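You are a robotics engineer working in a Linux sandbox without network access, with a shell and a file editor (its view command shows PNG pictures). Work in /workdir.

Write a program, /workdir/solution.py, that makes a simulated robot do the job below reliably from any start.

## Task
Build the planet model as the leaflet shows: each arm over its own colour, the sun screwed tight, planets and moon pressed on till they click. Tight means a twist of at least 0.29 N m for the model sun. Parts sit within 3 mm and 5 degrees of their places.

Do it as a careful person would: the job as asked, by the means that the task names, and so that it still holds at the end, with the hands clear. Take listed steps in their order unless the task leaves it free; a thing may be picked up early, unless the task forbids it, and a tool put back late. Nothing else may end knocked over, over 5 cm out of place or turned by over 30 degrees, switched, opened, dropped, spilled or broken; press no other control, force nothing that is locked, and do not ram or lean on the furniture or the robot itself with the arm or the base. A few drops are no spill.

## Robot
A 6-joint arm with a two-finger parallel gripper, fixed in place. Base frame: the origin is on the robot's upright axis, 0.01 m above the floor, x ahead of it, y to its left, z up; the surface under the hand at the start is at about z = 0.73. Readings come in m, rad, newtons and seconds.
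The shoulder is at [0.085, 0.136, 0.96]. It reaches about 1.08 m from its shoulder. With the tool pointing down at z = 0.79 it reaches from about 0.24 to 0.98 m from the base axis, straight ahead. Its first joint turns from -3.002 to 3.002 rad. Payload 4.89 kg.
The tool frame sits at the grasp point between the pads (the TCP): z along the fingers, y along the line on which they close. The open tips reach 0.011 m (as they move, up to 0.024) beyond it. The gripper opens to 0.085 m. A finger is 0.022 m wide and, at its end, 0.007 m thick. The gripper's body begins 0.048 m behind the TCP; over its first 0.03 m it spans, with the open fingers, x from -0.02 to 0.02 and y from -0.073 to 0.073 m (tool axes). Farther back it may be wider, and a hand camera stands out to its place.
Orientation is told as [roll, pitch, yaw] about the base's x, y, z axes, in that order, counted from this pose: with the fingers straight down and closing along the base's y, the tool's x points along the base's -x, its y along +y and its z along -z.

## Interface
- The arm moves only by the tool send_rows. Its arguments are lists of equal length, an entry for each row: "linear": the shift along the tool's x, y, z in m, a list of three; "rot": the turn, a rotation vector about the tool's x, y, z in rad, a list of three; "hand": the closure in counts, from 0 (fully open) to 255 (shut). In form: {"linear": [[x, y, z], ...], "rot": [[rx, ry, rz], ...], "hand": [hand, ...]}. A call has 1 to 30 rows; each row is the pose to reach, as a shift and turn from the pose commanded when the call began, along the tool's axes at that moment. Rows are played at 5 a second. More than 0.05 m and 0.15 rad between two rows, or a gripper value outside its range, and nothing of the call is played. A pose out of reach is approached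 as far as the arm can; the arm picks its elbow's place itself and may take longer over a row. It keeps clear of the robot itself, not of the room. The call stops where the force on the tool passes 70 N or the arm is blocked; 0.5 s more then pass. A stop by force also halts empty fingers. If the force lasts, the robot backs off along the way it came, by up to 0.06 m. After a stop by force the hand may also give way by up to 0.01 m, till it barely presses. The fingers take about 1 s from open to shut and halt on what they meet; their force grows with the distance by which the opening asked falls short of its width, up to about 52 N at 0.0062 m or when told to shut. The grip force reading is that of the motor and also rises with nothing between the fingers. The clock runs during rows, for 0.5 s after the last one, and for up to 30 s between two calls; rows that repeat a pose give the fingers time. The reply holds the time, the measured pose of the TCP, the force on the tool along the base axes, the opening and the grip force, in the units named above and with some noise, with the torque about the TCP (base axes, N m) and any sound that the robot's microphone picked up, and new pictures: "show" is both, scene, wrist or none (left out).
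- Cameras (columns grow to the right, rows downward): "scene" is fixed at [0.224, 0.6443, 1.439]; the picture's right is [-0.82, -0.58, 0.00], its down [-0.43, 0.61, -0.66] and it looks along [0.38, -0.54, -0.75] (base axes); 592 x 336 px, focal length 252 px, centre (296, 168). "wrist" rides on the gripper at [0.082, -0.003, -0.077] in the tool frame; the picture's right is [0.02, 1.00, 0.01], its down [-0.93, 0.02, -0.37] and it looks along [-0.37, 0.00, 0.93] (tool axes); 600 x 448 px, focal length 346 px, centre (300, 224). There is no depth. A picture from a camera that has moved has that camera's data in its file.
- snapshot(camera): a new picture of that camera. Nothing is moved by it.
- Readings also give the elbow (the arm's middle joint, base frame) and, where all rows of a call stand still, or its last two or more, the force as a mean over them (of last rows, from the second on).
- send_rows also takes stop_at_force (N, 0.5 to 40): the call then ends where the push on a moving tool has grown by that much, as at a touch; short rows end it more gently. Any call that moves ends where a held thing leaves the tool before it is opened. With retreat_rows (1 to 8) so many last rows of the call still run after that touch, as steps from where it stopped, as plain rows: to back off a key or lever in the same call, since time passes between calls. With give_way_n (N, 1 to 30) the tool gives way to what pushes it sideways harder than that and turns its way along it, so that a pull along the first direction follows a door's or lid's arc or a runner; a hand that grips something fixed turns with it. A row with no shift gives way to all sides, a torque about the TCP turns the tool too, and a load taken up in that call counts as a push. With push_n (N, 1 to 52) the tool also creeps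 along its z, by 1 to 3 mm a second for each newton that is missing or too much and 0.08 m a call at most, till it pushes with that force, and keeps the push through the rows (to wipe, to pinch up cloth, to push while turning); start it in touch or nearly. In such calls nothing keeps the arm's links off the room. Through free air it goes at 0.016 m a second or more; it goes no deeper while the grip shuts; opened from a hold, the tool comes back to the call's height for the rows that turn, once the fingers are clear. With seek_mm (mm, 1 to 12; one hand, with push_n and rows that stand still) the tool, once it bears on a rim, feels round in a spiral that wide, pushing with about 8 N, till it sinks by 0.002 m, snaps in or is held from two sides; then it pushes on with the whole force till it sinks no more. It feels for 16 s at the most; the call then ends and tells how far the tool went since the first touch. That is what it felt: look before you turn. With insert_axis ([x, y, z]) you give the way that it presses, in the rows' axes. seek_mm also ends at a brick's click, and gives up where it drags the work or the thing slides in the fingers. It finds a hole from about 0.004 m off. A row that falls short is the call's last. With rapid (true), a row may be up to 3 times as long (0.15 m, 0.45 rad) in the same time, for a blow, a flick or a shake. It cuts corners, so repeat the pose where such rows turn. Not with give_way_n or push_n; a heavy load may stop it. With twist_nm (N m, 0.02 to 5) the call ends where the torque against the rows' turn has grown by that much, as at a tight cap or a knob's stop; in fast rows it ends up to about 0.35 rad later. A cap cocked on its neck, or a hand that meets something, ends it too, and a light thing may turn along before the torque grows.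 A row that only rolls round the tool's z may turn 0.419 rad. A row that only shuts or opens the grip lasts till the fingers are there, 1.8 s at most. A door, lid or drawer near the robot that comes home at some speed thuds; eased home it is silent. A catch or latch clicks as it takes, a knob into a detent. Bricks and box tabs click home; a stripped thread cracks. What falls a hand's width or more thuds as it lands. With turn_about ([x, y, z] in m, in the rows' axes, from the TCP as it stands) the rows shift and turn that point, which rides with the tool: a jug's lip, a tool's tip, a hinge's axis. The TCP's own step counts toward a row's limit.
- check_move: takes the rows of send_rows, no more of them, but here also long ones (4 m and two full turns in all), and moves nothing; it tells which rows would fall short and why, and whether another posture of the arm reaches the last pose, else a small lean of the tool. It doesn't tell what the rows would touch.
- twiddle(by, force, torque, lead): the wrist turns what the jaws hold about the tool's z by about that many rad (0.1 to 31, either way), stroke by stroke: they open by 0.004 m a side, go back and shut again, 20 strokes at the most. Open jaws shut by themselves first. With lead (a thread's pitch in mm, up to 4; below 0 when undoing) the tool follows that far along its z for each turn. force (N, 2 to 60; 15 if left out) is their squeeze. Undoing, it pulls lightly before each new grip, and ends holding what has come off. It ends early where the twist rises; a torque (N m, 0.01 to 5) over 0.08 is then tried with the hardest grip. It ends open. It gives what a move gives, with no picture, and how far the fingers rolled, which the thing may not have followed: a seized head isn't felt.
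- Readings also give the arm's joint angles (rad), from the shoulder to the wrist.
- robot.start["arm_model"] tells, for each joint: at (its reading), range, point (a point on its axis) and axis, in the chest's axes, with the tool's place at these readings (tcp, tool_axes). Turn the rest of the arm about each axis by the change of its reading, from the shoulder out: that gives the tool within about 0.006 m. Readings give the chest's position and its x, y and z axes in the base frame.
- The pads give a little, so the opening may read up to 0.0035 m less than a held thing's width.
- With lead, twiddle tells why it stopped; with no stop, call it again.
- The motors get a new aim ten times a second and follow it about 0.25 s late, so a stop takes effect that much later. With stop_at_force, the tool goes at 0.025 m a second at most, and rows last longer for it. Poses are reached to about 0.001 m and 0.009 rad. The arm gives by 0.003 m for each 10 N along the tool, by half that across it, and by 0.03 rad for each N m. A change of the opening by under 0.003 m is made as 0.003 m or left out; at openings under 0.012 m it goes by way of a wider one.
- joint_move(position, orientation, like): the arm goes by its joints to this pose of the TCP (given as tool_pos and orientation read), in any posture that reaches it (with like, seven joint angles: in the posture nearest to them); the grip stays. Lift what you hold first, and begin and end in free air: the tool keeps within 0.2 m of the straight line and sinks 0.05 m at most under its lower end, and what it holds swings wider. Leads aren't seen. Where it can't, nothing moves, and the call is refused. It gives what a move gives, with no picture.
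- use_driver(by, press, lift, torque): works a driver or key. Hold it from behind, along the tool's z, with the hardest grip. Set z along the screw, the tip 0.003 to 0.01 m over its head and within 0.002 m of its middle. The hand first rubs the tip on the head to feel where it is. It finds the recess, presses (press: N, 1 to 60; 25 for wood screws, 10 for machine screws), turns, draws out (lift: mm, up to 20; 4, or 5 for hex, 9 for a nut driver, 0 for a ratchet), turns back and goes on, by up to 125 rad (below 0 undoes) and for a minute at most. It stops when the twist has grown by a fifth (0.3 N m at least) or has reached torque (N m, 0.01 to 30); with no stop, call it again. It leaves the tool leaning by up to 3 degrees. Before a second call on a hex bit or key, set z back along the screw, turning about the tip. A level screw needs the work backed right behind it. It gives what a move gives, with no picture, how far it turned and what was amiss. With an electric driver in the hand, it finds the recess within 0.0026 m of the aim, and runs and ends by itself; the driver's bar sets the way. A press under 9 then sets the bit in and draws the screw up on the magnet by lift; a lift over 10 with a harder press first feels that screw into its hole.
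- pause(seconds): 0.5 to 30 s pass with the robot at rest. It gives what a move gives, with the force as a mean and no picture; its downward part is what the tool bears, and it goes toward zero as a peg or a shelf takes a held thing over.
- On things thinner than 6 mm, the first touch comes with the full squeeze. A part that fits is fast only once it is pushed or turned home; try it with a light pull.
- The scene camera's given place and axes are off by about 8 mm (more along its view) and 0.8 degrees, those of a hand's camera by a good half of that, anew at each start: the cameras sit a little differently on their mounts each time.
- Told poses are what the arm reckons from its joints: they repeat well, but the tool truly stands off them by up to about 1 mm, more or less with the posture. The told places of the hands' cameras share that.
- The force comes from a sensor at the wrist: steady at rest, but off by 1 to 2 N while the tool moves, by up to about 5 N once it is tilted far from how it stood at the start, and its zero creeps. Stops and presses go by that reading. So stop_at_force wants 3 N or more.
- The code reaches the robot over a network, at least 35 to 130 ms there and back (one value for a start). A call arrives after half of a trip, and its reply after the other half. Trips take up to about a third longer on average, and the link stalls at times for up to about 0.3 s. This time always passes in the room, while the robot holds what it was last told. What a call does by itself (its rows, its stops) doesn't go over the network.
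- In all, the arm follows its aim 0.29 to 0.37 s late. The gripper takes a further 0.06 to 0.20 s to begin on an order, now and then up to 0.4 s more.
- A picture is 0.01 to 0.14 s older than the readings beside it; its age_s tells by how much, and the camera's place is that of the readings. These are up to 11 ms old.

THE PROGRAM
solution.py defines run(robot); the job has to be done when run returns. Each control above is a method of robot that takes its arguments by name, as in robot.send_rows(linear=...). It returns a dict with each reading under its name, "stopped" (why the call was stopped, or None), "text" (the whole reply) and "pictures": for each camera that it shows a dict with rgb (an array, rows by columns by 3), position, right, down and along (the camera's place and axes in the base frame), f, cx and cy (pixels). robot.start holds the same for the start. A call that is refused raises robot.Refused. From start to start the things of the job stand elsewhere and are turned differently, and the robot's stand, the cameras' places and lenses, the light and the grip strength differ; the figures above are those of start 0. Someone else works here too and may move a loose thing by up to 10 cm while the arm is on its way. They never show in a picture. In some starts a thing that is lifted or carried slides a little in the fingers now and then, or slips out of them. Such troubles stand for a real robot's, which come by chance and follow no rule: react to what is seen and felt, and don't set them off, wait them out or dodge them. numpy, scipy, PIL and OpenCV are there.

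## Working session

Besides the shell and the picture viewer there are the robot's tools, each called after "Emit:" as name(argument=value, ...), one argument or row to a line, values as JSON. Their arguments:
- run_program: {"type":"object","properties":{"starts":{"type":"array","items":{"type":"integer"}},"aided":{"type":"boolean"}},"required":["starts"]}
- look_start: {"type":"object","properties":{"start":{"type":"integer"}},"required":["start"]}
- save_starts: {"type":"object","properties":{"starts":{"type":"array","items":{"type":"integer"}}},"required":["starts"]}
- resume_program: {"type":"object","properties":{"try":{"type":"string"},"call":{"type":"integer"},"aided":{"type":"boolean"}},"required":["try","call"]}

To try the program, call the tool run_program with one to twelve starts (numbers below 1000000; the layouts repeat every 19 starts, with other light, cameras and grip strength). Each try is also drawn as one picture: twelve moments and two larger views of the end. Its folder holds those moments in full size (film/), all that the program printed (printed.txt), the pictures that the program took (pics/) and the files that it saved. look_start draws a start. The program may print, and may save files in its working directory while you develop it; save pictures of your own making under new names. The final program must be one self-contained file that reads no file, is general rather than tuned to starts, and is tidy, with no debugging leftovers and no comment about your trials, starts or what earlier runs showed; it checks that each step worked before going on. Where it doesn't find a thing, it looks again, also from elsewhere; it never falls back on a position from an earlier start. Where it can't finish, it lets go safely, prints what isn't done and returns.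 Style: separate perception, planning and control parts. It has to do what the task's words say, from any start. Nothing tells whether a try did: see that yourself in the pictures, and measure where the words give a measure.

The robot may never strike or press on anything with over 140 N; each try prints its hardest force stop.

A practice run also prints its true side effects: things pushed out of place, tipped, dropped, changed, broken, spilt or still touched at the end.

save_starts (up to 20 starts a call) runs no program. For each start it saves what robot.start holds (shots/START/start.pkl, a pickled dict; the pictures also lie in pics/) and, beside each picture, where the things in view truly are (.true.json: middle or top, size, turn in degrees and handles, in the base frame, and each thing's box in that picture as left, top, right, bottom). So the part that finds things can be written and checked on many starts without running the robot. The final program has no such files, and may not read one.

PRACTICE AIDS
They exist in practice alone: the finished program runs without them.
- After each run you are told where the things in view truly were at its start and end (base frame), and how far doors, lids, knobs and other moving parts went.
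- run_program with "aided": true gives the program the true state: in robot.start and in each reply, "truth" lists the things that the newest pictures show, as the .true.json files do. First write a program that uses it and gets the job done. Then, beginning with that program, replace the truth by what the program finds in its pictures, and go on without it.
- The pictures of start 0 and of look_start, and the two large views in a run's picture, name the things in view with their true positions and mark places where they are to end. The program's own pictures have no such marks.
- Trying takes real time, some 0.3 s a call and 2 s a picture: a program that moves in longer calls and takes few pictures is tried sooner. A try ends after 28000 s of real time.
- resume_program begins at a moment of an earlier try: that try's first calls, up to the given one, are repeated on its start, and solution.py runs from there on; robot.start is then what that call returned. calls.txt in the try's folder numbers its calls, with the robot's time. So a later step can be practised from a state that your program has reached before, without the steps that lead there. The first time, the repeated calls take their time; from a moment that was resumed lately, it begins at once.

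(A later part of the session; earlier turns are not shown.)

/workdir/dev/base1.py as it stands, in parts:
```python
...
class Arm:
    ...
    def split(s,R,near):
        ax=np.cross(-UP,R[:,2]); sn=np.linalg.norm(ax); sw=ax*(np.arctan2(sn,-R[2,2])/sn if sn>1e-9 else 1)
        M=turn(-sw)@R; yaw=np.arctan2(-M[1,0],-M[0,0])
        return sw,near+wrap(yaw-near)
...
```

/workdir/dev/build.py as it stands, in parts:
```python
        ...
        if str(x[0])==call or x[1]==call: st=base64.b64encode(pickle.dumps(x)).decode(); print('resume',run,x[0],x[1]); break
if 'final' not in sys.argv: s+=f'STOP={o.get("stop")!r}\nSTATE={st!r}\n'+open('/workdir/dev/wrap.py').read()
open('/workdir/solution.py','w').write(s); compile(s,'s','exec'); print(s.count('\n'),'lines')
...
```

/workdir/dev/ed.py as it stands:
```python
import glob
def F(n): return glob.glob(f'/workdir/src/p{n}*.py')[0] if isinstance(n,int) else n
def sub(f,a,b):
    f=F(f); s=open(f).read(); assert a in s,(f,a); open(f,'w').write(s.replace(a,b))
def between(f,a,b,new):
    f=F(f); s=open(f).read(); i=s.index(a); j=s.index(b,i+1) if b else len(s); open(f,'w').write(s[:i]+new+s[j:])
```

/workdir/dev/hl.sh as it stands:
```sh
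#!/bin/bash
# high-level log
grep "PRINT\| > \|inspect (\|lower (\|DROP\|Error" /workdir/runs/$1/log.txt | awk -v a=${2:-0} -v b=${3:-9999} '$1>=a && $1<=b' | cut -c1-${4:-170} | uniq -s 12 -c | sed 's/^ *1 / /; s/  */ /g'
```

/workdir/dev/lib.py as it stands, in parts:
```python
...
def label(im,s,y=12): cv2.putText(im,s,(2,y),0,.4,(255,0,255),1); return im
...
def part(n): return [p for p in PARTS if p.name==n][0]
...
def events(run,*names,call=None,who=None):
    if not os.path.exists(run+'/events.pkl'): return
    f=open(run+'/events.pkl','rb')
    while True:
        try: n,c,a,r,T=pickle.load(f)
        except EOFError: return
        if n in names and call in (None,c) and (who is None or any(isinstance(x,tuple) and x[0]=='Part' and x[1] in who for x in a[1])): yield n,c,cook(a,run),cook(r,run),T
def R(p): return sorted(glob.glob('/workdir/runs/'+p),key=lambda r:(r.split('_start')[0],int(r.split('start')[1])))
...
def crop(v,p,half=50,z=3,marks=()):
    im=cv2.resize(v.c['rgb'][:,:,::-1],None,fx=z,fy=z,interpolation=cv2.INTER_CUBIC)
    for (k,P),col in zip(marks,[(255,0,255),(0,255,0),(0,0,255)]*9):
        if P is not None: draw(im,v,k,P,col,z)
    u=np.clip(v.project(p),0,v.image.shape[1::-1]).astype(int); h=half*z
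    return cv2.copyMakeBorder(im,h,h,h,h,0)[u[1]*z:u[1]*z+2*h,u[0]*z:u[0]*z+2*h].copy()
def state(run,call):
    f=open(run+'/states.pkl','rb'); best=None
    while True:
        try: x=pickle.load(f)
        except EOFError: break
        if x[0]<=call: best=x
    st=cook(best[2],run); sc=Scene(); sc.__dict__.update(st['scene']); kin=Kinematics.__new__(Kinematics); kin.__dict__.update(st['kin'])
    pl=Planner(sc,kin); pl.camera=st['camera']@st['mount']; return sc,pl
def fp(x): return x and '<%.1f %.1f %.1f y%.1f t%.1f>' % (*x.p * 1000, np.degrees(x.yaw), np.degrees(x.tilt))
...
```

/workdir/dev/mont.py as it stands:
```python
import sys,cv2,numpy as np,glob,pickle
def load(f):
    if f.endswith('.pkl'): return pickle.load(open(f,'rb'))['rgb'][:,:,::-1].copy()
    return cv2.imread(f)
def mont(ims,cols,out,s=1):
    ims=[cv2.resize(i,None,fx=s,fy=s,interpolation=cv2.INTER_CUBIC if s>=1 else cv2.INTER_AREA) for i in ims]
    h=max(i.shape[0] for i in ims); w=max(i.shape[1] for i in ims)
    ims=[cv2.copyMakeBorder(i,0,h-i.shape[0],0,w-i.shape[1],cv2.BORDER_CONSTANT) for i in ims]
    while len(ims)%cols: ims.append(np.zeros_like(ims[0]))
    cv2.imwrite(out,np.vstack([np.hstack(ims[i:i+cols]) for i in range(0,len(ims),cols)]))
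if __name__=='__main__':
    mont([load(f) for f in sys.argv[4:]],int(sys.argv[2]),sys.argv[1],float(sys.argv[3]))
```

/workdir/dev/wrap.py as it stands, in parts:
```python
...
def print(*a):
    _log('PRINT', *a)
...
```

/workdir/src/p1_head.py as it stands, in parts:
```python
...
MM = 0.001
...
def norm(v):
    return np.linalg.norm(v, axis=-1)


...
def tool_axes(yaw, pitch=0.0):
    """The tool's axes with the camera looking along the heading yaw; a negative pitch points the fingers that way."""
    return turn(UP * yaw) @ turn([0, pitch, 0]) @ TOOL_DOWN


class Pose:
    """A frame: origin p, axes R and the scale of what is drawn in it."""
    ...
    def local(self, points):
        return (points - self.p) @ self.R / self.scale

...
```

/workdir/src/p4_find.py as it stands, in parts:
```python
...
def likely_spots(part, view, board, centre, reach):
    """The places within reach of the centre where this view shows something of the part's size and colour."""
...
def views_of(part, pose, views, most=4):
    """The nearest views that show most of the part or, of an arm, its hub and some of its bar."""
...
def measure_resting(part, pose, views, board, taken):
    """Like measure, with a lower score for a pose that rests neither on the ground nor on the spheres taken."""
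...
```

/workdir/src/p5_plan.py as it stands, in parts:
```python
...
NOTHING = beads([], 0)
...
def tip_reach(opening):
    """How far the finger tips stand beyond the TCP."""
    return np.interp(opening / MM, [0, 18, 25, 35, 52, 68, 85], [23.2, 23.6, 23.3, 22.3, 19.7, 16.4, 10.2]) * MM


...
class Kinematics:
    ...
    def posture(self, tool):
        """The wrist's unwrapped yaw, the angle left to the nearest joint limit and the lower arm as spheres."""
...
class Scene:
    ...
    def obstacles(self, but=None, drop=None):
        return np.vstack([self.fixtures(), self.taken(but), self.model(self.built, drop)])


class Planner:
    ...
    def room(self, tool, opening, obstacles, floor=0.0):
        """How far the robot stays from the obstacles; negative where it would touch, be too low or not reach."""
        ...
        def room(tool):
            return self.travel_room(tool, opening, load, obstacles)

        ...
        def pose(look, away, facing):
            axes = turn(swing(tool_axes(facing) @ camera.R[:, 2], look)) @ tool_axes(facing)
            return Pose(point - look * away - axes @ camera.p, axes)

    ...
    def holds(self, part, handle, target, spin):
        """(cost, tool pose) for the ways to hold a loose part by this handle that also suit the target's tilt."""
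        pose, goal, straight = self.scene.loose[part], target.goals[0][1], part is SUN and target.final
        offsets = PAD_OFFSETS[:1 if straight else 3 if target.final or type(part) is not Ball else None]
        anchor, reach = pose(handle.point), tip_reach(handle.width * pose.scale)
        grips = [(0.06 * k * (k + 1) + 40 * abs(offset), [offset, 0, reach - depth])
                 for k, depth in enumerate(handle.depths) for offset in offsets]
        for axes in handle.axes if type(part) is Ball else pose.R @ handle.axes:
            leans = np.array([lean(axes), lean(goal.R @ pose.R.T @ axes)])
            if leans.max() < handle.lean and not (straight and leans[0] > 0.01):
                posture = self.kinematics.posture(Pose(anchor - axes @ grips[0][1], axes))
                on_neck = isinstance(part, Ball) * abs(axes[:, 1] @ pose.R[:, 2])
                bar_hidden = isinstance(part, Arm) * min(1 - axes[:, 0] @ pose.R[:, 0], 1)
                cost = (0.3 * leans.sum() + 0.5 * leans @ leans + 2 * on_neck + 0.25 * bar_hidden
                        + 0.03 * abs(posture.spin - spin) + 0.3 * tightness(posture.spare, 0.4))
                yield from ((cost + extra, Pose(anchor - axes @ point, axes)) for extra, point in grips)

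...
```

```bash
cd /workdir && cat src/p6*.py
```

```text
# ======================================================================================================================
# Control
# ======================================================================================================================

BOARD_LEVEL = 0.745
# Views of the stand: the camera's distance, the hand's yaw from the stand's bearing, its pitch and a step to the side.
CALIBRATION_VIEWS = [(0.42, 0, 0.35, 0), (0.32, 0, 0.3, -0.16), (0.28, -1.5, -0.4, 0), (0.31, -2.6, 0.3, 0),
                     (0.32, 0, 0.3, 0.16), (0.28, 1.5, -0.4, 0), (0.31, 2.6, 0.3, 0)]
# Close views of each kind of part: their number, distance and slant.
CLOSE_VIEWS = {Arm: (2, 0.2, 0.8), Sleeve: (2, 0.2, 0.8), RingedBall: (3, 0.18, 0.8), Ball: (3, 0.16, 1.1)}


class Setback(Exception):
    """A step didn't work; the job looks again and takes it up anew."""


class Hand:
    """Moves the arm and the fingers, and keeps their latest readings."""

    def __init__(self, robot, planner):
        self.robot, self.planner = robot, planner
        self.closure = 0
        self.part = self.grasp = None
        self.read(robot.start)
        self.aim = self.tool

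    def read(self, reply):
        self.reply, self.opening = reply, reply["grip_width"]
        self.tool = Pose(reply["tool_pos"], Rotation.from_euler("xyz", reply["orientation"]).as_matrix() @ TOOL_DOWN)
        self.roll = reply["joint angles"][-1]
        self.spin = reply["joint angles"][0] - self.roll

    def send(self, steps, **options):
        """Plays poses given in the frame of the commanded pose, the aim. Returns whether something stopped them."""
        shifts, turns = [step.p.tolist() for step in steps], [turn_vector(step.R).tolist() for step in steps]
        self.read(self.robot.send_rows(linear=shifts, rot=turns, hand=[self.closure] * len(steps), **options))
        self.aim = self.aim @ Pose(shifts[-1], turn(turns[-1]))
        if norm(self.aim.p - self.tool.p) > MM:
            self.aim.p = self.tool.p
        if norm(turn_vector(self.aim.R.T @ self.tool.R)) > 0.01:
            self.aim.R = self.tool.R
        if self.part and not self.is_full():
            self.let_go()
            raise Setback("it slipped out of the fingers")
        return bool(self.reply["stopped"])

    @property
    def load(self):
        """The pose of the part in the hand."""
        return self.tool @ self.grasp.held

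    @load.setter
    def load(self, pose):
        self.grasp = self.grasp._replace(held=self.tool.inverse() @ pose)

    def is_full(self):
        return abs(self.opening - self.grasp.width) < 3 * MM

    def heard_click(self):
        return any(sound in told for told in self.reply["text"].splitlines() if told.startswith("heard")
                   for sound in ("snap", "click"))

    def move(self, goal, step=0.045, **options):
        """Goes straight to the goal. Returns whether something stopped the hand."""
        for _ in range(10):
            way = self.planner.kinematics.glide(self.aim, goal, step)
            if self.send([self.aim.inverse() @ pose for pose in way[:30]], **options):
                return True
            if len(way) <= 30:
                break
        return False

    def travel(self, goal):
        """Goes to the goal by a clear route. Returns False, without moving, if there is none."""
        if self.part:
            route = self.planner.carrying_route(self.tool, goal, self.opening, placed(self.part.body, self.grasp.held))
        else:
            route = self.planner.route(self.tool, goal, self.opening)
        for corner in route or []:
            if self.move(corner) or norm(self.tool.p - corner.p) > 0.012:
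                raise Setback("the arm stopped on its way")
        return route is not None

    def rise(self, by=HOVER, side=UP, **options):
        return self.move(backed_off(self.tool, by, side), 0.012, **options)

    def set_fingers(self, opening):
        self.closure = int(np.interp(opening / MM, [0, 9, 13.3, 18.3, 25.4, 35.1, 52.3, 68.3, 85],
                                     [255, 230, 215, 200, 180, 150, 100, 50, 0]))
        self.send([HERE] * 2)

    def let_go(self):
        self.part = None
        self.set_fingers(self.grasp.opening)

    def twist(self, angle, step, advance=0.0, **options):
        """Rolls the tool about its own axis. Returns whether something stopped it."""
        count = int(abs(angle) / step) + 1
        return self.send([Pose(UP * advance * k / count, turn(UP * angle * k / count)) for k in range(1, count + 1)],
                         **options)

    def picture(self):
        self.send([HERE] * 2, show="wrist")
        return self.reply["pictures"]["wrist"]


class Scout:
    """Takes the wrist camera where it is needed and keeps the scene up to date."""

    def __init__(self, hand, start):
        self.hand, self.planner, self.scene = hand, hand.planner, hand.planner.scene
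        self.first_views = [View(start["pictures"][camera]) for camera in ("scene", "wrist")]
        self.camera = self.planner.camera = hand.tool.inverse() @ self.first_views[1].told
        self.mount, self.white = HERE, None
        self.false_leads, self.doubted = [], HERE
        self.upset = set()  # parts that were handled and not stood upright afterwards

    def view(self):
        picture = self.hand.picture()
        return self.balanced(View(picture, self.mount, self.hand.tool(box_points(hand_boxes(self.hand.opening)[:6]))))

    def balanced(self, view):
        white = board_white(view, self.scene.board)
        view.white = self.white = self.white if white is None else white
        return view

    def look_at(self, point, distance, slant, **wishes):
        """A view of the point, or None if the camera can't get there."""
        hand = self.hand
        choices = self.planner.viewpoints(hand.tool, hand.opening, point, distance, slant, **wishes)
        return self.view() if any(map(hand.travel, islice(choices, 10))) else None

    def look_around(self, point, count, distance, slant, radius=0.0):
        """Views of a thing of this radius, each from another side."""
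        views = []
        for _ in range(count):
            views += filter(None, [self.look_at(point, distance, slant, seen=views, radius=radius)])
        return views

    def stand_guesses(self):
        """Places at which to look for the stand: where the first pictures show it, then all along the table."""
        spots = [spot_stand(view, np.array([0.55, 0, BOARD_LEVEL]), (0.6, 1.0), 0.004) for view in self.first_views]
        return ([pose for _, pose in sorted(spots, key=lambda s: -s[0]) if pose and 0.35 < norm(pose.p[:2]) < 0.95]
                + [Pose(0.65 * heading(angle) + UP * BOARD_LEVEL) for angle in (0, 0.5, 1, -0.5, -1)])

    def circle_stand(self, guess):
        """Views of the stand from all sides, each with the pose at which it shows the stand."""
        views, sightings = [], []
        for distance, facing, pitch, aside in CALIBRATION_VIEWS:
            self.scene.expect_stand(sightings[0] if sightings else guess)
            stand = self.scene.stand
            axes = tool_axes(bearing(stand.p) + facing, pitch)
            eye = stand.p + UP * STAND_TOP + axes @ (aside * self.camera.R[:, 0] - distance * self.camera.R[:, 2])
            tool = self.planner.kinematics.within_reach(Pose(eye - axes @ self.camera.p, axes))
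            view = self.hand.travel(tool) and self.view()
            sighting = view and sight_stand(view, stand)
            if sighting:
                views.append(view)
                sightings.append(sighting)
            elif not sightings:
                break
        return views, sightings

    def find_fixtures(self):
        """Finds the stand and the board, and calibrates the camera on the way. Returns the views taken."""
        for guess in self.stand_guesses():
            views, sightings = self.circle_stand(guess)
            if len(views) >= 4:
                stand, mount, agreement = calibrate(views, sightings)
                if agreement > 0.8:
                    self.mount, self.planner.camera, self.scene.stand = mount, self.camera @ mount, stand
                    self.scene.board = find_board(views + self.first_views[:1], stand)
                    return [self.balanced(view) for view in views]
        raise Setback("the stand is nowhere to be seen")

    def sweep(self, distance, slant):
        """Views that cover the board and the table round it."""
        board = self.scene.board
        columns = np.linspace(-0.46, 0.46, round(1.7 / distance))
        spots = board([(u, v, 0) for k, u in enumerate(columns) for v in (-0.16, 0.02, 0.2)[::(-1) ** k]])
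        return list(filter(None, [self.look_at(spot, distance, slant, yaw=board.yaw + np.pi / 2) for spot in spots]))

    def survey(self):
        scene = self.scene
        self.hand.set_fingers(0)
        views = self.find_fixtures()
        scene.sectors = read_sectors(views, scene.stand)
        views += self.sweep(0.28, 0.0)
        scene.board = refine_board(scene.board, views)
        scene.leaflet = find_leaflet(views, scene.board)
        for _ in range(2):
            self.find_missing(views)
        self.search(*PARTS)

    def find_missing(self, views, **hints):
        scene = self.scene
        missing = [part for part in PARTS if part not in scene.loose and part not in scene.built]
        scene.loose.update(locate(missing, views, scene.board, scene.obstacles(drop=0), upset=self.upset, **hints))

    def search(self, *parts):
        """Looks over the whole table, closer each time, until these parts show."""
        scene = self.scene
        for distance, slant in ((0.28, 0.25), (0.22, 0.5)):
            if any(part not in scene.loose for part in parts):
                views = self.sweep(distance, slant) + self.look_around(scene.stand.p, 4, distance, 0.8)
                known, scene.loose = scene.loose, {}
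                self.find_missing(views, guesses=known.items(), skipped=self.false_leads)
                scene.loose = {**known, **scene.loose}

    def refresh(self, part, views, centre):
        """Finds the part, and those of its neighbours that these views show, anew."""
        loose = self.scene.loose
        shown = [other for other, pose in loose.items() if other is part
                 or (norm(pose.p[:2] - centre[:2]) < 0.1 and len(views_of(other, pose, views)) > 1)]
        self.find_missing(views, centre=centre, reach=0.15, guesses=[(other, loose.pop(other)) for other in shown])

    def inspect(self, part):
        """Looks closely at a loose part, makes sure that it is this one and returns its pose."""
        scene = self.scene
        for _ in range(4):
            self.search(part)
            if part not in scene.loose:
                self.false_leads.clear()
                raise Setback("it is nowhere to be seen")
            centre = scene.loose[part](UP * part.face)
            views = self.look_around(centre, *CLOSE_VIEWS[type(part)], part.radius)
            if isinstance(part, Arm):
                views += self.look_at_pins(part, views)
            self.refresh(part, views, centre)
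            if part not in scene.loose:
                self.false_leads.append(centre)
                self.find_missing(self.look_around(centre, 3, 0.3, 0.3), skipped=self.false_leads)
            elif norm(scene.loose[part].p[:2] - centre[:2]) < 0.025 and self.identify(part, views):
                self.false_leads.clear()
                if type(part) is Ball:
                    self.orient(part, views)
                elif type(part) is RingedBall:
                    scene.loose[part] = orient_ring(part, scene.loose[part], views)
                return scene.loose[part]
        raise Setback("it isn't where it seemed to be")

    def look_at_pins(self, arm, views):
        """Further views of a loose arm's pins: one if these don't show them, one from each side if it has fallen."""
        pose = self.scene.loose[arm]
        if arm in self.upset or pose.tilt > TOPPLED:
            sides = heading(pose.yaw + np.array([-1.3, 1.3]))
        else:
            sides = [] if any(view.shows(arm.risers, pose).all() for view in views) else [None]
        return list(filter(None, [self.look_at(pose(0.6 * arm.pins[0]), 0.2, 0.6, side=side) for side in sides]))

    def identify(self, part, views):
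        """Whether these close views show the part itself. If they show a similar one, the two are swapped."""
        scene, pose = self.scene, self.scene.loose[part]
        alike = [other for other in PARTS if type(other) is type(part) and other not in [part, *scene.built]
                 and abs(other.radius / part.radius - 1) < 0.25]
        winner = best_match([part, *alike], pose, views)
        if winner in scene.loose:
            scene.loose[part] = scene.loose[winner]
        else:
            del scene.loose[part]
        scene.loose[winner] = pose
        return winner is part

    def orient(self, ball, views):
        """Finds out which way the ball's neck points, from more sides if that isn't plain."""
        board, pose = self.scene.board, self.scene.loose[ball]
        for _ in range(2 if ball is SUN or ball in self.upset else 0):
            views += filter(None, [self.look_at(pose.p, 0.15, 1.1, seen=views, radius=ball.radius)])
        for remaining in range(4, -1, -1):
            pose, _ = fit(ball.outline, pose, views, slack(0.003, 0.003))
            pose, doubt = orient_ball(ball, pose, views, board, ball not in self.upset)
            if doubt is None or not remaining:
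                break
            views += filter(None, [self.look_at(pose.p, 0.15, 1.1, seen=views, radius=ball.radius, side=doubt)])
        self.scene.loose[ball] = pose

    def last_look(self, part):
        """The part's pose just before the grip. A doubt is dropped once the part is found again in the same place."""
        pose = self.scene.loose[part]
        found = confirm(part, pose, self.view())
        if found is None and norm(pose.p - self.doubted.p) > 2 * MM:
            self.doubted = pose
            raise Setback("it has been moved")
        return found or pose

    def see_load(self, carried):
        """Measures how the part sits between the fingers. Returns the view."""
        hand, view = self.hand, self.view()
        hand.load = measure_held(hand.part, hand.load, hand.tool, view, carried)
        return view

    def follow_stand(self, view):
        """Measures the stand again in this view. Returns whether it was seen where it was."""
        stand = track_stand(self.scene.stand, view)
        self.scene.stand = stand or self.scene.stand
        return stand is not None

    def refind_stand(self):
        """Looks for the stand from above, in case it was moved."""
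        scene, views = self.scene, []
        for slant in (0.0, 0.4, 0.4):
            view = self.look_at(scene.stand.p, 0.38, slant, seen=views)
            if view is None or self.follow_stand(view):
                return
            views.append(view)
            scene.stand = recover_stand(scene.stand, scene.sectors, view) or scene.stand

    def check_mounted(self, part):
        """Counts the part as built if a close look shows it in its place on the model. Returns whether it does."""
        scene, views = self.scene, []
        scene.built.append(part)
        shown = False
        try:
            while len(views) < 3 and not shown:
                middle = scene.seat(part)(0.7 * part.pins[0] if isinstance(part, Arm) else np.zeros(3))
                view = self.look_at(middle, 0.24, 0.5, seen=views, radius=part.radius)
                if not view:
                    break
                views.append(view)
                if not self.follow_stand(view):
                    self.refind_stand()
                shown = shows_mounted(part, scene.seat(part), scene.drop(part), view)
        finally:
            if not shown:
                scene.built.remove(part)
        return shown

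    def find_caught(self, part):
        """The pose of a part that has slipped on to the post or on to its pin, or None if it isn't there."""
        seat, peg = self.scene.seat(part), self.scene.peg(part)
        self.scene.loose[part] = seat.shifted(UP * peg)
        views = self.look_around(seat.p + UP * peg * 0.7, 3, 0.22, 0.8, part.radius)
        del self.scene.loose[part]
        return locate_on_peg(part, seat, peg, views) if views else None
```

```bash
cd /workdir && pkill -f t_edge; cat > tmp/e.py <<'E'
import sys; sys.path.insert(0,'/workdir/dev')
from ed import *
sub(5,'''for axes in handle.axes if type(part) is Ball else pose.R @ handle.axes:''','''for axes in (self.scene.board if type(part) is Ball else pose).R @ handle.axes:''')
E
python tmp/e.py; cd dev; (python t_edge.py 1 16 > ../tmp/e1.txt 2>&1 &) ; python t_edge.py 2 16; sleep 60; cat ../tmp/e1.txt
```

```text
start78 moon 1 -0.82 <492.5 539.1 745.4 y125.0 t129.3> held [-7.5     0.     20.5245] lean 18 goal tilt 108 30.0s
start76 moon 2 0.12 <730.4 -182.5 738.2 y0.0 t0.0> held [-7.5     0.     17.5423] lean 0 goal tilt 0 0.6s
start76 moon 2 0.93 <860.1 -182.8 737.8 y22.2 t65.3> held [-5.5     0.     17.5423] lean 0 goal tilt 65 6.5s
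start72 moon 2 0.55 <776.0 -213.4 742.5 y-14.7 t65.3> NONE leaflet gap 0.062 16.0s
start70 Mercury 1 -0.79 <643.2 420.7 746.7 y20.3 t62.6> held [-7.5     0.     17.5714] lean 0 goal tilt 63 16.8s
start78 Mars 2 0.03 <662.7 -185.6 746.6 y-20.6 t62.0> held [-5.5     0.     17.5772] lean 0 goal tilt 62 21.7s
start70 Mars 1 0.66 <579.8 -139.2 748.2 y0.0 t0.0> held [-5.5     0.     17.5865] lean 0 goal tilt 0 0.3s
start76 Mercury 0 -0.92 <890.8 622.4 739.6 y0.0 t0.0> NONE leaflet gap 0.104 1.1s
start71 Mars 3 0.95 <380.7 -840.7 751.4 y0.0 t0.0> held [ 5.5     0.     17.5975] lean 0 goal tilt 0 0.4s
start77 moon 3 0.21 <733.2 -531.7 739.2 y0.0 t0.0> held [ 7.5    -0.     19.0261] lean 6 goal tilt 0 2.4s
start78 moon 3 -0.02 <828.3 236.4 745.4 y-12.2 t65.3> NONE leaflet gap 0.048 14.3s
start74 Mars 0 0.01 <932.4 182.6 754.9 y8.9 t62.0> NONE leaflet gap 0.010 7.2s
start69 Mercury 2 -0.41 <644.4 -185.7 755.7 y0.0 t0.0> held [-7.5     0.     17.5773] lean 0 goal tilt 0 0.6s
start77 moon 1 -0.78 <778.5 -27.6 739.2 y0.0 t0.0> held [-5.5     0.     17.5261] lean 0 goal tilt 0 0.4s
start72 moon 1 -0.22 <523.3 305.4 742.5 y3.1 t104.3> held [-7.5    0.    20.536] lean 48 goal tilt 104 23.1s
start74 moon 3 -0.40 <940.4 349.8 754.0 y0.0 t0.0> held [ 7.5    -0.     19.0505] lean 12 goal tilt 0 1.3s
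bad 4
start73 Earth 2 0.90 <814.9 -321.6 751.2 y-67.5 t93.4> held [-7.5     0.     20.4434] lean 0 goal tilt 72 62.7s
start73 moon 2 0.51 <752.0 -315.2 748.1 y-24.0 t65.3> held [-7.5    -0.     17.5463] lean 0 goal tilt 65 12.6s
start73 moon 3 -0.73 <886.2 415.3 748.1 y-160.7 t108.3> held [-7.5    -0.     20.5463] lean 6 goal tilt 65 0.8s
start70 Mars 0 0.96 <912.6 -294.6 748.2 y0.0 t0.0> held [ 5.5     0.     17.5865] lean 0 goal tilt 0 0.4s
start71 moon 2 0.94 <319.2 -853.8 749.4 y0.0 t0.0> held [-7.5    0.    17.542] lean 0 goal tilt 0 0.4s
start69 Mars 1 -0.92 <587.0 614.0 755.1 y-7.4 t62.0> held [-5.5     0.     17.5927] lean 0 goal tilt 62 17.1s
start72 Mercury 0 0.19 <870.5 140.6 743.4 y2.1 t62.6> held [ 5.5     0.     17.5752] lean 0 goal tilt 63 10.3s
start78 Mercury 3 0.64 <827.3 -14.8 746.2 y-147.0 t137.3> held [ 7.5     0.     19.0625] lean 30 goal tilt 106 19.2s
start78 Mars 0 -0.84 <830.7 545.2 746.6 y-84.6 t156.0> held [ 5.5     0.     17.5772] lean 12 goal tilt 156 36.2s
start78 moon 2 0.29 <701.9 -183.9 745.8 y0.0 t0.0> held [-7.5    -0.     17.5245] lean 0 goal tilt 0 0.5s
start79 moon 1 0.61 <554.3 -51.0 743.8 y-11.7 t168.0> held [-5.5    -0.     17.5437] lean 0 goal tilt 168 27.2s
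start69 Mars 3 -0.95 <941.0 601.2 755.1 y-14.1 t62.0> NONE leaflet gap 0.151 1.2s
```

```bash
cd /workdir/dev; pkill -f t_edge; cat > t_c72.py <<'E'
from lib import *
for r,p,ti in (('035_start72',[776.0,-213.4,742.5],65.3),('035_start78',[828.3,236.4,745.4],65.3)):
    run=R(r)[0]
    call=[int(l.split()[0]) for l in open(run+'/log.txt') if '> install ( moon)' in l][0]
    sc,pl=state(run,call); k=part('moon'); s=sc.stand.scale
    P=Pose(np.array(p)*MM,np.eye(3),s); sc.loose[k]=P
    print(sc.board.local(P.p),s,sc.board.scale,fp(sc.board),fp(sc.stand))
    obs=sc.obstacles(k)
    for yaw in range(0,360,90):
      for off in (-7.5,7.5):
        for depth in (3,4.5):
            axes=sc.board.R@tool_axes(np.radians(yaw)); tool=Pose(P.p-axes@[off*MM,0,tip_reach(.0154*s)-depth*MM],axes)
            print(yaw,off,depth,pl.room(tool,.0154*s+.007,NOTHING),pl.room(tool,.0154*s+.007,obs),pl.kinematics.posture(tool).spare)
E
python t_c72.py
```

```text
[ 0.4363  0.0882 -0.0015] 0.981752308787199 0.981752308787199 <695.7 216.2 744.0 y-90.8 t0.0> <614.2 223.7 744.0 y0.2 t0.0>
0 -7.5 3 -1.0 -1.0 1.213775022528106
0 -7.5 4.5 -1.0 -1.0 1.214182200371353
0 7.5 3 0.03 -0.0033300483519192 1.197625330940893
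0 7.5 4.5 0.03 -0.004416146742241064 1.19803394653368
90 -7.5 3 -1.0 -1.0 1.2342297985859152
90 -7.5 4.5 -1.0 -1.0 1.2346353210341192
90 7.5 3 -1.0 -1.0 1.1769642053154739
90 7.5 4.5 -1.0 -1.0 1.1773748319454551
180 -7.5 3 0.03 -0.0033300483519192016 0.9649364620191747
180 -7.5 4.5 0.03 -0.004416146742241065 0.9649364620191747
180 7.5 3 -1.0 -1.0 0.9832645197143224
180 7.5 4.5 -1.0 -1.0 0.9832645197143224
270 -7.5 3 -1.0 -1.0 0.3091015048811463
270 -7.5 4.5 -1.0 -1.0 0.3091015048811463
270 7.5 3 -1.0 -1.0 0.31807232410826547
270 7.5 4.5 -1.0 -1.0 0.31807232410826547
[-0.0092  0.1776 -0.0018] 0.9483198729447828 0.9483198729447828 <659.8 228.6 747.1 y-90.3 t0.0> <665.5 256.0 747.1 y-1.0 t0.0>
0 -7.5 3 -1.0 -1.0 0.9516524787057178
0 -7.5 4.5 -1.0 -1.0 0.9521297020437426
0 7.5 3 -1.0 -1.0 0.9727475222302621
0 7.5 4.5 -1.0 -1.0 0.9732198045309707
90 -7.5 3 -1.0 -1.0 0.9955829548754221
90 -7.5 4.5 -1.0 -1.0 0.9960502342874383
90 7.5 3 0.03 -0.017166350290851735 0.9282723211102936
90 7.5 4.5 0.03 -0.017166350290851735 0.9287553968210259
180 -7.5 3 -1.0 -1.0 0.9727475222302621
180 -7.5 4.5 -1.0 -1.0 0.9732198045309707
180 7.5 3 -1.0 -1.0 0.9516524787057178
180 7.5 4.5 -1.0 -1.0 0.9521297020437426
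270 -7.5 3 -1.0 -1.0 -0.00653486375794321
270 -7.5 4.5 -1.0 -1.0 -0.00653486375794321
270 7.5 3 -1.0 -1.0 -0.003961836479201786
270 7.5 4.5 -1.0 -1.0 -0.003961836479201786
```

```bash
cd /workdir; dev/hl.sh 035_start69 520 800 200 | head -60; echo; dev/hl.sh 035_start71 700 830 200 | head -50
```

```text
 705 1540.9 PRINT moon: it is nowhere to be seen
 705 1540.9 > install ( moon)
 770 1692.8 inspect ( moon) -> <865.1 76.6 763.7 y0.0 t0.0> 15.8s 
 770 1692.8 > pick ( moon (<0.0 0.0 17.5 y110.0 t180.0> 0.0152 0.0272 [0. 0. 1.]))
 784 1717.9 lower ( <714.8 157.4 867.0 y1.0 t0.0> 0.0093 4 0.001) -> -0.0003633 end<715.1 157.7 866.6 y0.9 t0.2>
 788 1723.3 > install ( Mercury)
 794 1738.9 inspect ( Mercury) -> <855.5 -205.1 755.7 y0.0 t0.0> 
 794 1738.9 > pick ( Mercury (<-5.5 0.0 17.6 y-100.0 t180.0> 0.01698 0.02898 [0. 0. 1.]))

 705 1508.3 lower ( <403.6 -392.2 888.1 y87.8 t0.0> 0.0093 4 0.001) -> 0.0004064 end<403.8 -391.7 888.5 y87.6 t0.2>
 709 1513.3 > install ( Venus)
 716 1533.8 inspect ( Venus) -> <211.2 -570.3 761.9 y0.0 t0.0> 
 716 1533.8 > pick ( Venus (<0.0 0.0 17.5 y10.0 t180.0> 0.02118 0.03318 [0. 0. 1.]))
 732 1558.3 lower ( <479.4 -364.3 878.4 y12.8 t0.0> 0.0093 4 0.001) -> 0.001104 end<479.2 -364.4 879.5 y12.8 t0.3>
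 737 1565.2 > install ( Earth)
 743 1579.9 inspect ( Earth) -> <737.2 -618.0 753.0 y0.0 t0.0> 
 743 1579.9 > pick ( Earth (<0.0 -0.0 19.0 y129.8 t174.0> 0.02138 0.03338 [0. 0. 1.]))
 757 1608.3 lower ( <365.0 -436.8 867.8 y118.0 t0.0> 0.0093 4 0.001) -> 0.004743 end<365.0 -436.9 872.5 y117.8 t0.1>
 760 1613.4 PRINT Earth: it doesn't click
 760 1613.4 > set_down ( T61)
 765 1620.8 lower ( <298.2 -554.8 762.8 y90.0 t0.0> 0.006 3 0.0015) -> -0.0006734 end<298.0 -555.0 762.1 y90.1 t0.3>
 770 1628.2 > install ( Earth)
 784 1658.9 inspect ( Earth) -> <298.5 -554.5 761.5 y-17.8 t57.8> 
 784 1658.9 > rehouse ( Earth)
 784 1658.9 > pick ( Earth (<-0.0 0.0 19.0 y-139.3 t158.0> 0.02138 0.03338 [0. 0. 1.]))
 791 1672.6 > set_down ( T60)
 795 1680.0 lower ( <259.0 -601.7 762.8 y30.0 t0.0> 0.006 3 0.0015) -> 0.001838 end<258.7 -601.7 764.6 y29.8 t0.4>
 803 1698.8 inspect ( Earth) -> <256.7 -601.2 763.1 y0.0 t0.0> 
 803 1698.8 > pick ( Earth (<0.0 0.0 17.5 y20.0 t180.0> 0.02138 0.03338 [0. 0. 1.]))
 817 1718.8 lower ( <365.2 -436.8 867.8 y42.9 t0.0> 0.0093 4 0.001) -> 0.00554 end<365.7 -436.8 873.3 y42.9 t0.2>
 819 1721.8 lower ( <366.1 -436.8 867.8 y42.9 t0.0> 0.0093 4 0.001) -> 0.004542 end<365.7 -436.3 872.3 y42.9 t0.3>
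 824 1729.5 > install ( Mars)
 830 1744.2 inspect ( Mars) -> <322.1 -773.7 760.7 y0.0 t0.0> 
 830 1744.2 > pick ( Mars (<0.0 0.0 17.6 y-160.0 t180.0> 0.01789 0.02989 [0. 0. 1.]))
```

```bash
cd /workdir; dev/hl.sh 035_start69 0 520 200 | grep -n -i -E "moon|PRINT" | cut -c1-200; grep -E "^ *[0-9]+ +[0-9.]+ (locate|refresh|identify)" runs/035_start69/log.txt | awk '$1<=775 && ($1>=500||$1<130)' | python3 -c "
import sys,re
for l in sys.stdin:
    a,b=l.rsplit('->',1)
    print(a[:34], re.findall(r'moon:<[^>]*>',b), b[:60] if 'locate' not in a else len(re.findall('<',b)))
"
```

```text
8: 88 220.9 PRINT teal arm: it has been moved
71: 494 1131.6 > install ( moon)
  54  117.2 locate ((blue arm teal ['moon:<1100.9 151.4 754.5 y0.0 t0.0>'] 19
  54  117.2 locate (() (v3 v5 v8 v [] 0
  60  159.8 locate ((blue arm oran [] 3
  60  159.8 refresh ( blue arm (v5 []  None 3.0s 

  60  159.8 identify ( blue arm (v []  True  0.63

  85  212.7 locate ((teal arm) (v8 [] 1
  85  212.7 refresh ( teal arm (v8 []  None  

  85  212.7 identify ( teal arm (v []  True  0.58

  94  232.8 locate ((teal arm) (v9 [] 1
  94  232.8 refresh ( teal arm (v9 []  None  

  98  242.4 locate ((teal arm) (v9 [] 1
  98  242.4 refresh ( teal arm (v9 []  None  

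  98  242.4 identify ( teal arm (v []  True  0.49

 120  287.2 locate ((brown arm) (v [] 1
 120  287.2 refresh ( brown arm (v []  None  

 120  287.2 identify ( brown arm ( []  True  0.56

 506 1155.9 locate ((moon) (v498 v [] 0
 506 1155.9 refresh ( moon (v498 v []  None  

 514 1171.8 locate ((moon) (v510 v [] 0
 564 1270.0 locate ((moon Mercury  ['moon:<855.4 -203.4 766.5 y0.0 t0.0>'] 4
 571 1300.2 locate ((moon Mercury  [] 2
 571 1300.2 refresh ( moon (v566 v []  None  

 577 1312.4 locate ((moon) (v573 v [] 0
 629 1405.1 locate ((moon Mercury  [] 2
 705 1540.9 locate ((moon Mercury  [] 3
 711 1569.0 locate_on_peg (moon <7 [] 0
 763 1661.4 locate ((moon Mercury  ['moon:<868.2 76.0 762.0 y0.0 t0.0>'] 4
 770 1692.8 locate ((moon) (v766 v ['moon:<865.1 76.6 763.7 y0.0 t0.0>'] 1
 770 1692.8 refresh ( moon (v766 v []  None  

 770 1692.8 identify ( moon (v766  []  True  0.34
```

```bash
cd /workdir; sed -n 1,215p src/p4*.py
```

```text
def least_score(part):
    """The score from which a part counts as seen; pale ones stand out less from the board."""
    return 0.19 if norm(part.colour - 1) < 0.3 else 0.25


def board_white(view, board):
    """The colour of the lit board in this view, or None if too little of it shows."""
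    colours = view.colours(board(level_grid(np.zeros(3), BOARD_HALF - 0.01, 0.01))).reshape(-1, 3)
    colours = colours[np.isfinite(colours[:, 0])]
    if len(colours) < 40:
        return None
    return np.median(colours[colours.min(1) >= np.percentile(colours.min(1), 60)], 0)


def mean_colour(colours):
    return np.nansum(colours, 0) / max(np.isfinite(colours[:, 0]).sum(), 1)


def colour_misfit(colours, expected):
    """How unlike the expected colour these white-balanced colours are; 1 is an ordinary deviation."""
    def parts(c):
        total = c.sum(-1) + 0.1
        return (c @ np.array([[1, 0.5], [-1, 0.5], [0, -1]])) / total[..., None], np.log(total)

    (tint, light), (own_tint, own_light) = parts(colours), parts(expected)
    return np.hypot(norm(tint - own_tint) / (0.03 + 0.2 * norm(own_tint)),
                    (light - own_light) / (0.3 + norm(own_tint)))


def colour_match(colours, expected):
    return np.nan_to_num(1 / (1 + (colour_misfit(colours, expected) / 2) ** 2))


def roundness(image, radius):
    """For each pixel, how well the edges round it form a circle of this radius."""
    offsets = level_grid(np.zeros(3), radius + 2, 1)
    ring = np.exp(-(norm(offsets) - radius) ** 2)
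    kernels = heading(2 * bearing(offsets)) * (ring / ring.sum())[..., None]
    field = edge_field(image)
    return sum(cv2.filter2D(field[..., k], -1, kernels[..., k]) for k in range(2))


def likely_spots(part, view, board, centre, reach):
    """The places within reach of the centre where this view shows something of the part's size and colour."""
    middle = np.array([*centre[:2], board.p[2] + (part.foot + part.face) * board.scale])
    grid = level_grid(middle, reach, part.radius * board.scale / 6)
    if type(part) is Ball:  # seen at a slant, a ball covers a longer patch of the grid
        ray = unit(middle - view.camera.p)
        away = heading(bearing(ray))
        grid += ((grid - middle) @ away)[..., None] * away * (1 / abs(ray[2]) - 1)
    image = view.colours(grid) / view.white
    distance = norm(level_grid(np.zeros(3), 6, 1))
    patch = (distance < 4.5) if type(part) is Ball else (distance > 3.7) & (distance < 5.5)
    colours = cv2.filter2D(np.nan_to_num(image), -1, patch / patch.sum()).clip(0)
    score = (roundness(image, 6) * colour_match(colours, part.colour)).astype("f4")
    nearby = (abs(board.local(grid)[..., :2]) < BOARD_HALF + 0.2).all(-1)
    rows, columns = np.nonzero((score == cv2.dilate(score, np.ones((9, 9)))) & (score > 0.15) & nearby)
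    return [(score[r, c], grid[r, c], view) for r, c in zip(rows, columns)]


def ground(board, points, margin=0.0):
    """The height of the board, widened by the margin, or of the table under these points."""
    beside = (abs(board.local(points)[..., :2]) > BOARD_HALF + margin).any(-1)
    return board.p[2] - beside * BOARD_THICKNESS * board.scale


def first_poses(part, spot, view, board):
    """The ways in which the part could lie if the view shows it at this spot."""
    ray = (spot - view.camera.p) / (spot - view.camera.p)[2]
    for lift in (0, -BOARD_THICKNESS, BOARD_THICKNESS):
        pose = Pose(spot + ray * lift - UP * part.face * board.scale, scale=board.scale)
        if not isinstance(part, Sleeve):
            yield pose
        elif lift <= 0:
            yield pose.turned(UP * best_turn(part, pose, view))
    for height, tilt in RING_RESTS if isinstance(part, RingedBall) else []:
        middle = spot + ray * (ground(board, spot) + height - spot[2])
        for sector in SECTORS:
            guess = Pose(middle, turn(tilt * sector[0]), board.scale)
            yield fit(part.outline, guess, [view], slack(0.01, 0, 0.02, 0.02), (12, 8, 5))[0]


def colour_blobs(part, views, board, taken, centre, reach):
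    """The points in space, outside the spheres taken, at which the views agree best on a lump of the part's colour."""
    cell = part.radius / 2.5
    area = (board.p, BOARD_HALF + 0.16) if centre is None else (np.append(centre[:2], board.p[2]), reach)
    grid = level_grid(*area, cell, board.yaw)
    heights = np.arange(-0.004, 0.09, 1.5 * cell)
    votes, voters = np.zeros((2, len(heights), *grid.shape[:2]))
    for view in views:
        match = colour_match(view.image / view.white, part.colour).astype("f4")
        size = view.f * part.radius * view.camera.R[2, 2] / (board.p[2] - view.camera.p[2])
        lumps = cv2.GaussianBlur(match, (0, 0), 0.55 * size) - cv2.GaussianBlur(match, (0, 0), 1.3 * size)
        lumps[np.isnan(view.image[..., 0])] = np.nan
        near = norm(grid[..., :2] - view.camera.p[:2]) < 0.35
        for k, height in enumerate(heights):
            vote = sample(lumps, view.project(grid + UP * height))
            votes[k] += np.nan_to_num(vote) * near
            voters[k] += np.isfinite(vote) * near
    votes /= voters + 1
    peaks = np.argwhere((votes == maximum_filter(votes, 7)) & (votes > 0.03))
    points = (grid[row, column] + UP * heights[k] for k, row, column in sorted(peaks, key=lambda i: -votes[tuple(i)]))
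    return islice((point for point in points if gap_between(beads(point, 0), taken) > MM), 6)


def tumbled_poses(part, middle, views, scale):
    """Poses near this point, in any attitude, in which the part's body covers its colour in all the views."""
    def cover(places, axes, blur):
        points = places[:, None] + np.swapaxes(axes @ body.T, 1, 2)
        seen = np.array([sample(cv2.GaussianBlur(match, (0, 0), blur * view.f / norm(view.camera.p - middle))
                                + 0 * view.image[..., 0], view.project(points)) for view, match in zip(views, matches)])
        agreed = np.exp((np.nansum(np.log(seen + 0.02), 0) - 1) / (np.isfinite(seen).sum(0) + 0.3))
        return agreed @ part.body[:, 3] * (abs(axes[:, 2, 0]) < 0.7)

    matches = [(colour_match(view.image / view.white, part.colour) ** 2).astype("f4") for view in views]
    body = scale * (part.body[:, :3] - UP * part.face / 2)
    levers = np.sqrt((norm(body)[:, None] ** 2 - body ** 2).mean(0))
    random = np.random.default_rng(0)
    places, axes = np.tile(middle, (6000, 1)), Rotation.from_quat(random.normal(size=(6000, 4))).as_matrix()
    kept = np.argsort(-cover(places, axes, 0.006))[:60]
    for blur in np.geomspace(0.005, 0.001, 14):
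        steps = random.normal(size=(len(kept), 40, 6)) * np.linspace(0, 0.6 * blur, 40)[:, None]
        turns = Rotation.from_rotvec(steps[..., 3:].reshape(-1, 3) / levers).as_matrix()
        places, axes = (places[kept, None] + steps[..., :3]).reshape(-1, 3), axes[kept].repeat(40, 0) @ turns
        scores = cover(places, axes, blur).reshape(-1, 40)
        kept = (40 * np.arange(len(scores)) + scores.argmax(1))[np.argsort(-scores.max(1))[:int(0.86 * len(scores))]]
    poses = [Pose(places[k], axes[k] @ turn([flip, 0, 0]), scale) @ Pose(-UP * part.face / 2)
             for k in kept for flip in (0, np.pi)]
    return [pose for pose in poses if part is not SLEEVE or pose.tilt <= np.pi / 2]


def poses_at_blob(part, middle, views, scale):
    """The ways in which a part that has fallen could lie with its hub or ball about at this point."""
    views = sorted((view for view in views if np.isfinite(view.colours(middle[None])).all()),
                   key=lambda view: norm(view.camera.p - middle))[:5]
    if not views:
        return []
    if type(part) is Ball:
        return [fit(part.outline, Pose(middle, scale=scale), views, slack(0.004, 0.005), (9, 6))[0]]
    poses = tumbled_poses(part, middle, views, scale)
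    turns = np.radians([0, 22, 45, 67] if part is SLEEVE else [0])
    return [pose.turned(angle * pose.R[:, 2]) for pose in poses for angle in turns]


def limb_support(arm, pose, view):
    return view.support(arm.limb_outline(pose.local(view.camera.p)), pose).sum()


def bar_contrast(arm, hub, view):
    """For each degree round the hub at this point, how plainly a bar of the hub's colour runs that way."""
    ways = circle(np.zeros(3), 1, 360)[:, None, None, :3]
    across = np.array([[-1.8], [-0.4], [0.4], [1.8]]) * BAR_HALF * unit(np.cross(ways, view.camera.p - hub))
    own = mean_colour(view.colours(circle(hub + UP * 4 * MM, 0.75 * arm.radius, 20)[:, :3]))
    colours = view.colours(hub + arm.spine[1::2, :1, None] * ways + across)
    return colour_match(colours / view.white, own / view.white).mean(1) @ [-1, 1, 1, -1]


def best_turn(part, pose, view):
    """The heading in which the view shows an arm's bar, or the sides of the sleeve's hole."""
    if isinstance(part, Arm):
        rough = np.radians(bar_contrast(part, pose(UP * 0.8 * BAR_HEIGHT), view).argmax())
        return max(rough + np.linspace(-0.012, 0.012, 13) / part.pins[0, 0],
                   key=lambda angle: limb_support(part, pose.turned(UP * angle), view))
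    angles = np.radians(np.arange(0, 90, 3))
    corners = heading(angles[:, None] + np.pi / 4 * np.arange(1, 8, 2)) * 1.15 * HOLE_HALF + UP * part.height
    return angles[np.argmin(np.nansum(view.colours(pose(corners)), (1, 2)))]


def views_of(part, pose, views, most=4):
    """The nearest views that show most of the part or, of an arm, its hub and some of its bar."""
    def shown(view):
        features = part.features(pose.local(view.camera.p))
        return all(view.shows(outline, pose).mean() > share for (outline, _), share in zip(features, (0.75, 0.1)))

    return list(islice(filter(shown, sorted(views, key=lambda view: norm(view.camera.p - pose.p))), most))


def likeness(part, pose, views, features=None):
    """How well the views' edges and colours agree with all features of the part at this pose, from 0 to 1."""
    def scores_in(view):
        for outline, patch in (features or part.features)(pose.local(view.camera.p)):
            shown = view.shows(outline, pose)
            edges = view.support(outline, pose).sum() / max(shown.sum(), 5)
            colour = colour_match(mean_colour(view.colours(pose(patch))) / view.white, part.colour)
            yield max(edges, 0) * colour * shown.mean(), shown.mean()

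    pose = Pose(pose.p, scale=pose.scale) if type(part) is Ball else pose
    scores, weights = np.sum([list(scores_in(view)) for view in views], 0).T
    return np.prod((scores + 0.01) / (weights + 0.05)) ** (1 / len(scores))


def measure(part, pose, views):
    """Refines the pose of a part that lies about. Returns it with a score from 0 to 1."""
    views = views_of(part, pose, views)
    if not views:
        return pose, 0.0
    if type(part) is Ball:
        widest = max(0.3 * part.radius * views[0].f / norm(views[0].camera.p - pose.p), 4)
        pose, agreement = fit(part.outline, pose, views, slack(0.004, 0.003), np.geomspace(widest, 1.5, 5))
    else:
        for _ in range(2):
            pose, agreement = fit(part.outline, pose, views, slack(0.004, 0.003, 0.1, 0.1))
    return pose, np.sqrt(agreement) * likeness(part, pose, views) * (0.8 if len(views) == 1 else 1)


def measure_resting(part, pose, views, board, taken):
    """Like measure, with a lower score for a pose that rests neither on the ground nor on the spheres taken."""
    pose, score = measure(part, pose, views)
    body = placed(part.body, pose)
    hover = np.min(body[:, 2] - body[:, 3] - ground(board, body[:, :3]) + 0.04 * norm(part.body[:, :2]))
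    gap = gap_between(body, taken)
    afloat = max(-0.002 - hover, 0) if hover < 0.012 else min(hover - 0.012, max(gap - 0.008, 0.001))
    return pose, score / (1 + (afloat / 0.004) ** 2)
```

```bash
cd /workdir; sed -n 215,275p src/p4*.py; cd dev; cat > t_c69.py <<'E'
from lib import *
run=R('035_start69')[0]
M=part('moon'); ims=[]
for call in (54,564,629,705,763):
    for n,c,a,r,T in list(events(run,'locate',call=call))[:1]:
        V,b=a[1],a[2]
        P=Pose([.8651,.0766,.7637],scale=b.scale)
        W=views_of(M,P,V,6)
        Q,s=measure_resting(M,P,V,b,a[3])
        sp=[(round(float(sc),2),v.call) for v in V for sc,p,_ in likely_spots(M,v,b,P.p,.05) if norm(p-P.p)<.012]
        print(call,len(V),len(W),fp(Q),s,sp)
        for v in W: ims.append(label(crop(v,P.p,40,3),str(v.call)))
        while len(ims)%6: ims.append(ims[0]*0)
mont(ims,6,'/workdir/tmp/m.png')
E
python t_c69.py
```

```text
def candidates(part, views, board, taken, centre, reach):
    """Scored poses for the part, from around the centre or else from below each view."""
    def scored(poses):
        return [measure_resting(part, pose, views, board, taken) for pose in poses]

    def best():
        return max([score for _, score in found], default=0)

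    spots = [spot for view in views for shape in ([part, part.globe] if isinstance(part, RingedBall) else [part])
             for spot in likely_spots(shape, view, board, view.camera.p if centre is None else centre, reach)]
    tried, found = [], []
    for strength, spot, view in sorted(spots, key=lambda s: -s[0]):
        if len(tried) == 10 or strength < 0.6 * best():
            break
        if sum(norm(spot - other) < part.radius for other in tried) < 3 and gap_between(beads(spot, 0), taken) > 0:
            tried.append(spot)
            found += scored(first_poses(part, spot, view, board))
    if views and best() < 2 * least_score(part):
        for middle in colour_blobs(part, views, board, taken, centre, reach):
            found += scored(poses_at_blob(part, middle, views, board.scale)) if best() < 2 * least_score(part) else []
    if isinstance(part, Sleeve) and 0.08 < best() < 2 * least_score(part):
        pose = max(found, key=lambda result: result[1])[0]
        found += scored(pose.turned(0.17 * pose.R @ sector[0], pose(UP * part.face)) for sector in SECTORS)
    return found


def turned_over(arm, pose):
    """The pose of an arm that lies in the same place with its other side up."""
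    return pose @ Pose(UP * arm.height, turn([0, 0.5 * arm.height / arm.pins[0, 0], 0]) @ turn([np.pi, 0, 0]))


def locate(parts, views, board, taken, centre=None, reach=0.3, guesses=(), skipped=(), upset=()):
    """Finds the parts, each in a place of its own, outside the spheres that are taken and not at the points skipped."""
    scored = [(part, *measure_resting(part, pose, views, board, taken)) for part, pose in guesses]
    plain = [part for part, _, score in scored if score > 2 * least_score(part)]
    scored += [(part, *result) for part in parts if part not in plain
               for result in candidates(part, views, board, taken, centre, reach)]
    scored += [(part, *measure_resting(part, turned_over(part, pose), views, board, taken))
               for part, pose, score in scored if part in upset and isinstance(part, Arm) and score > 0.15]
    found = {}
    for part, pose, score in sorted(scored, key=lambda s: -s[2]):
        body = placed(part.body, pose)
        if (score > least_score(part) and part not in found and gap_between(body, taken) > -0.005
                and all(norm((pose(UP * part.face) - point)[:2]) > 0.005 for point in skipped)):
            found[part] = pose
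            taken = np.vstack([taken, body])
    return found


def best_match(parts, pose, views):
    """Which of these parts close views show at this pose, by looks and by size; the first if it is a near thing."""
    def score(part):
        sized, _ = fit(part.outline, pose, views, slack(0.003, 0.003, size=0.1))
        return measure(part, pose, views)[1] / (1 + ((sized.scale / pose.scale - 1) / 0.06) ** 2)

    return max(parts, key=lambda part: score(part) * (1.15 if part is parts[0] else 1))


def neck_ways(ball):
    """The directions in which a resting ball's neck can point; the first is straight down."""
54 25 4 <865.1 77.5 765.3 y0.0 t0.0> 0.24112643135104583 [(0.47, 3), (0.41, 10), (0.43, 17), (0.3, 38), (0.64, 48), (0.37, 50)]
564 22 4 <865.4 76.5 762.7 y0.0 t0.0> 0.2276212458132734 [(0.56, 534), (0.38, 534), (0.32, 536), (0.53, 544), (0.31, 548), (0.21, 548), (0.35, 552), (0.28, 564)]
629 22 4 <865.3 76.8 762.7 y0.0 t0.0> 0.19119876999555088 [(0.62, 599), (0.39, 599), (0.35, 601), (0.48, 609), (0.32, 613), (0.33, 617), (0.28, 629)]
705 28 3 <865.9 76.7 760.9 y0.0 t0.0> 0.19369109249789201 [(0.37, 675), (0.36, 675)]
763 22 4 <864.9 76.8 763.7 y0.0 t0.0> 0.22816105222370298 [(0.58, 733), (0.34, 735), (0.38, 743), (0.45, 743), (0.26, 747), (0.21, 747), (0.4, 751), (0.29, 763)]
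```

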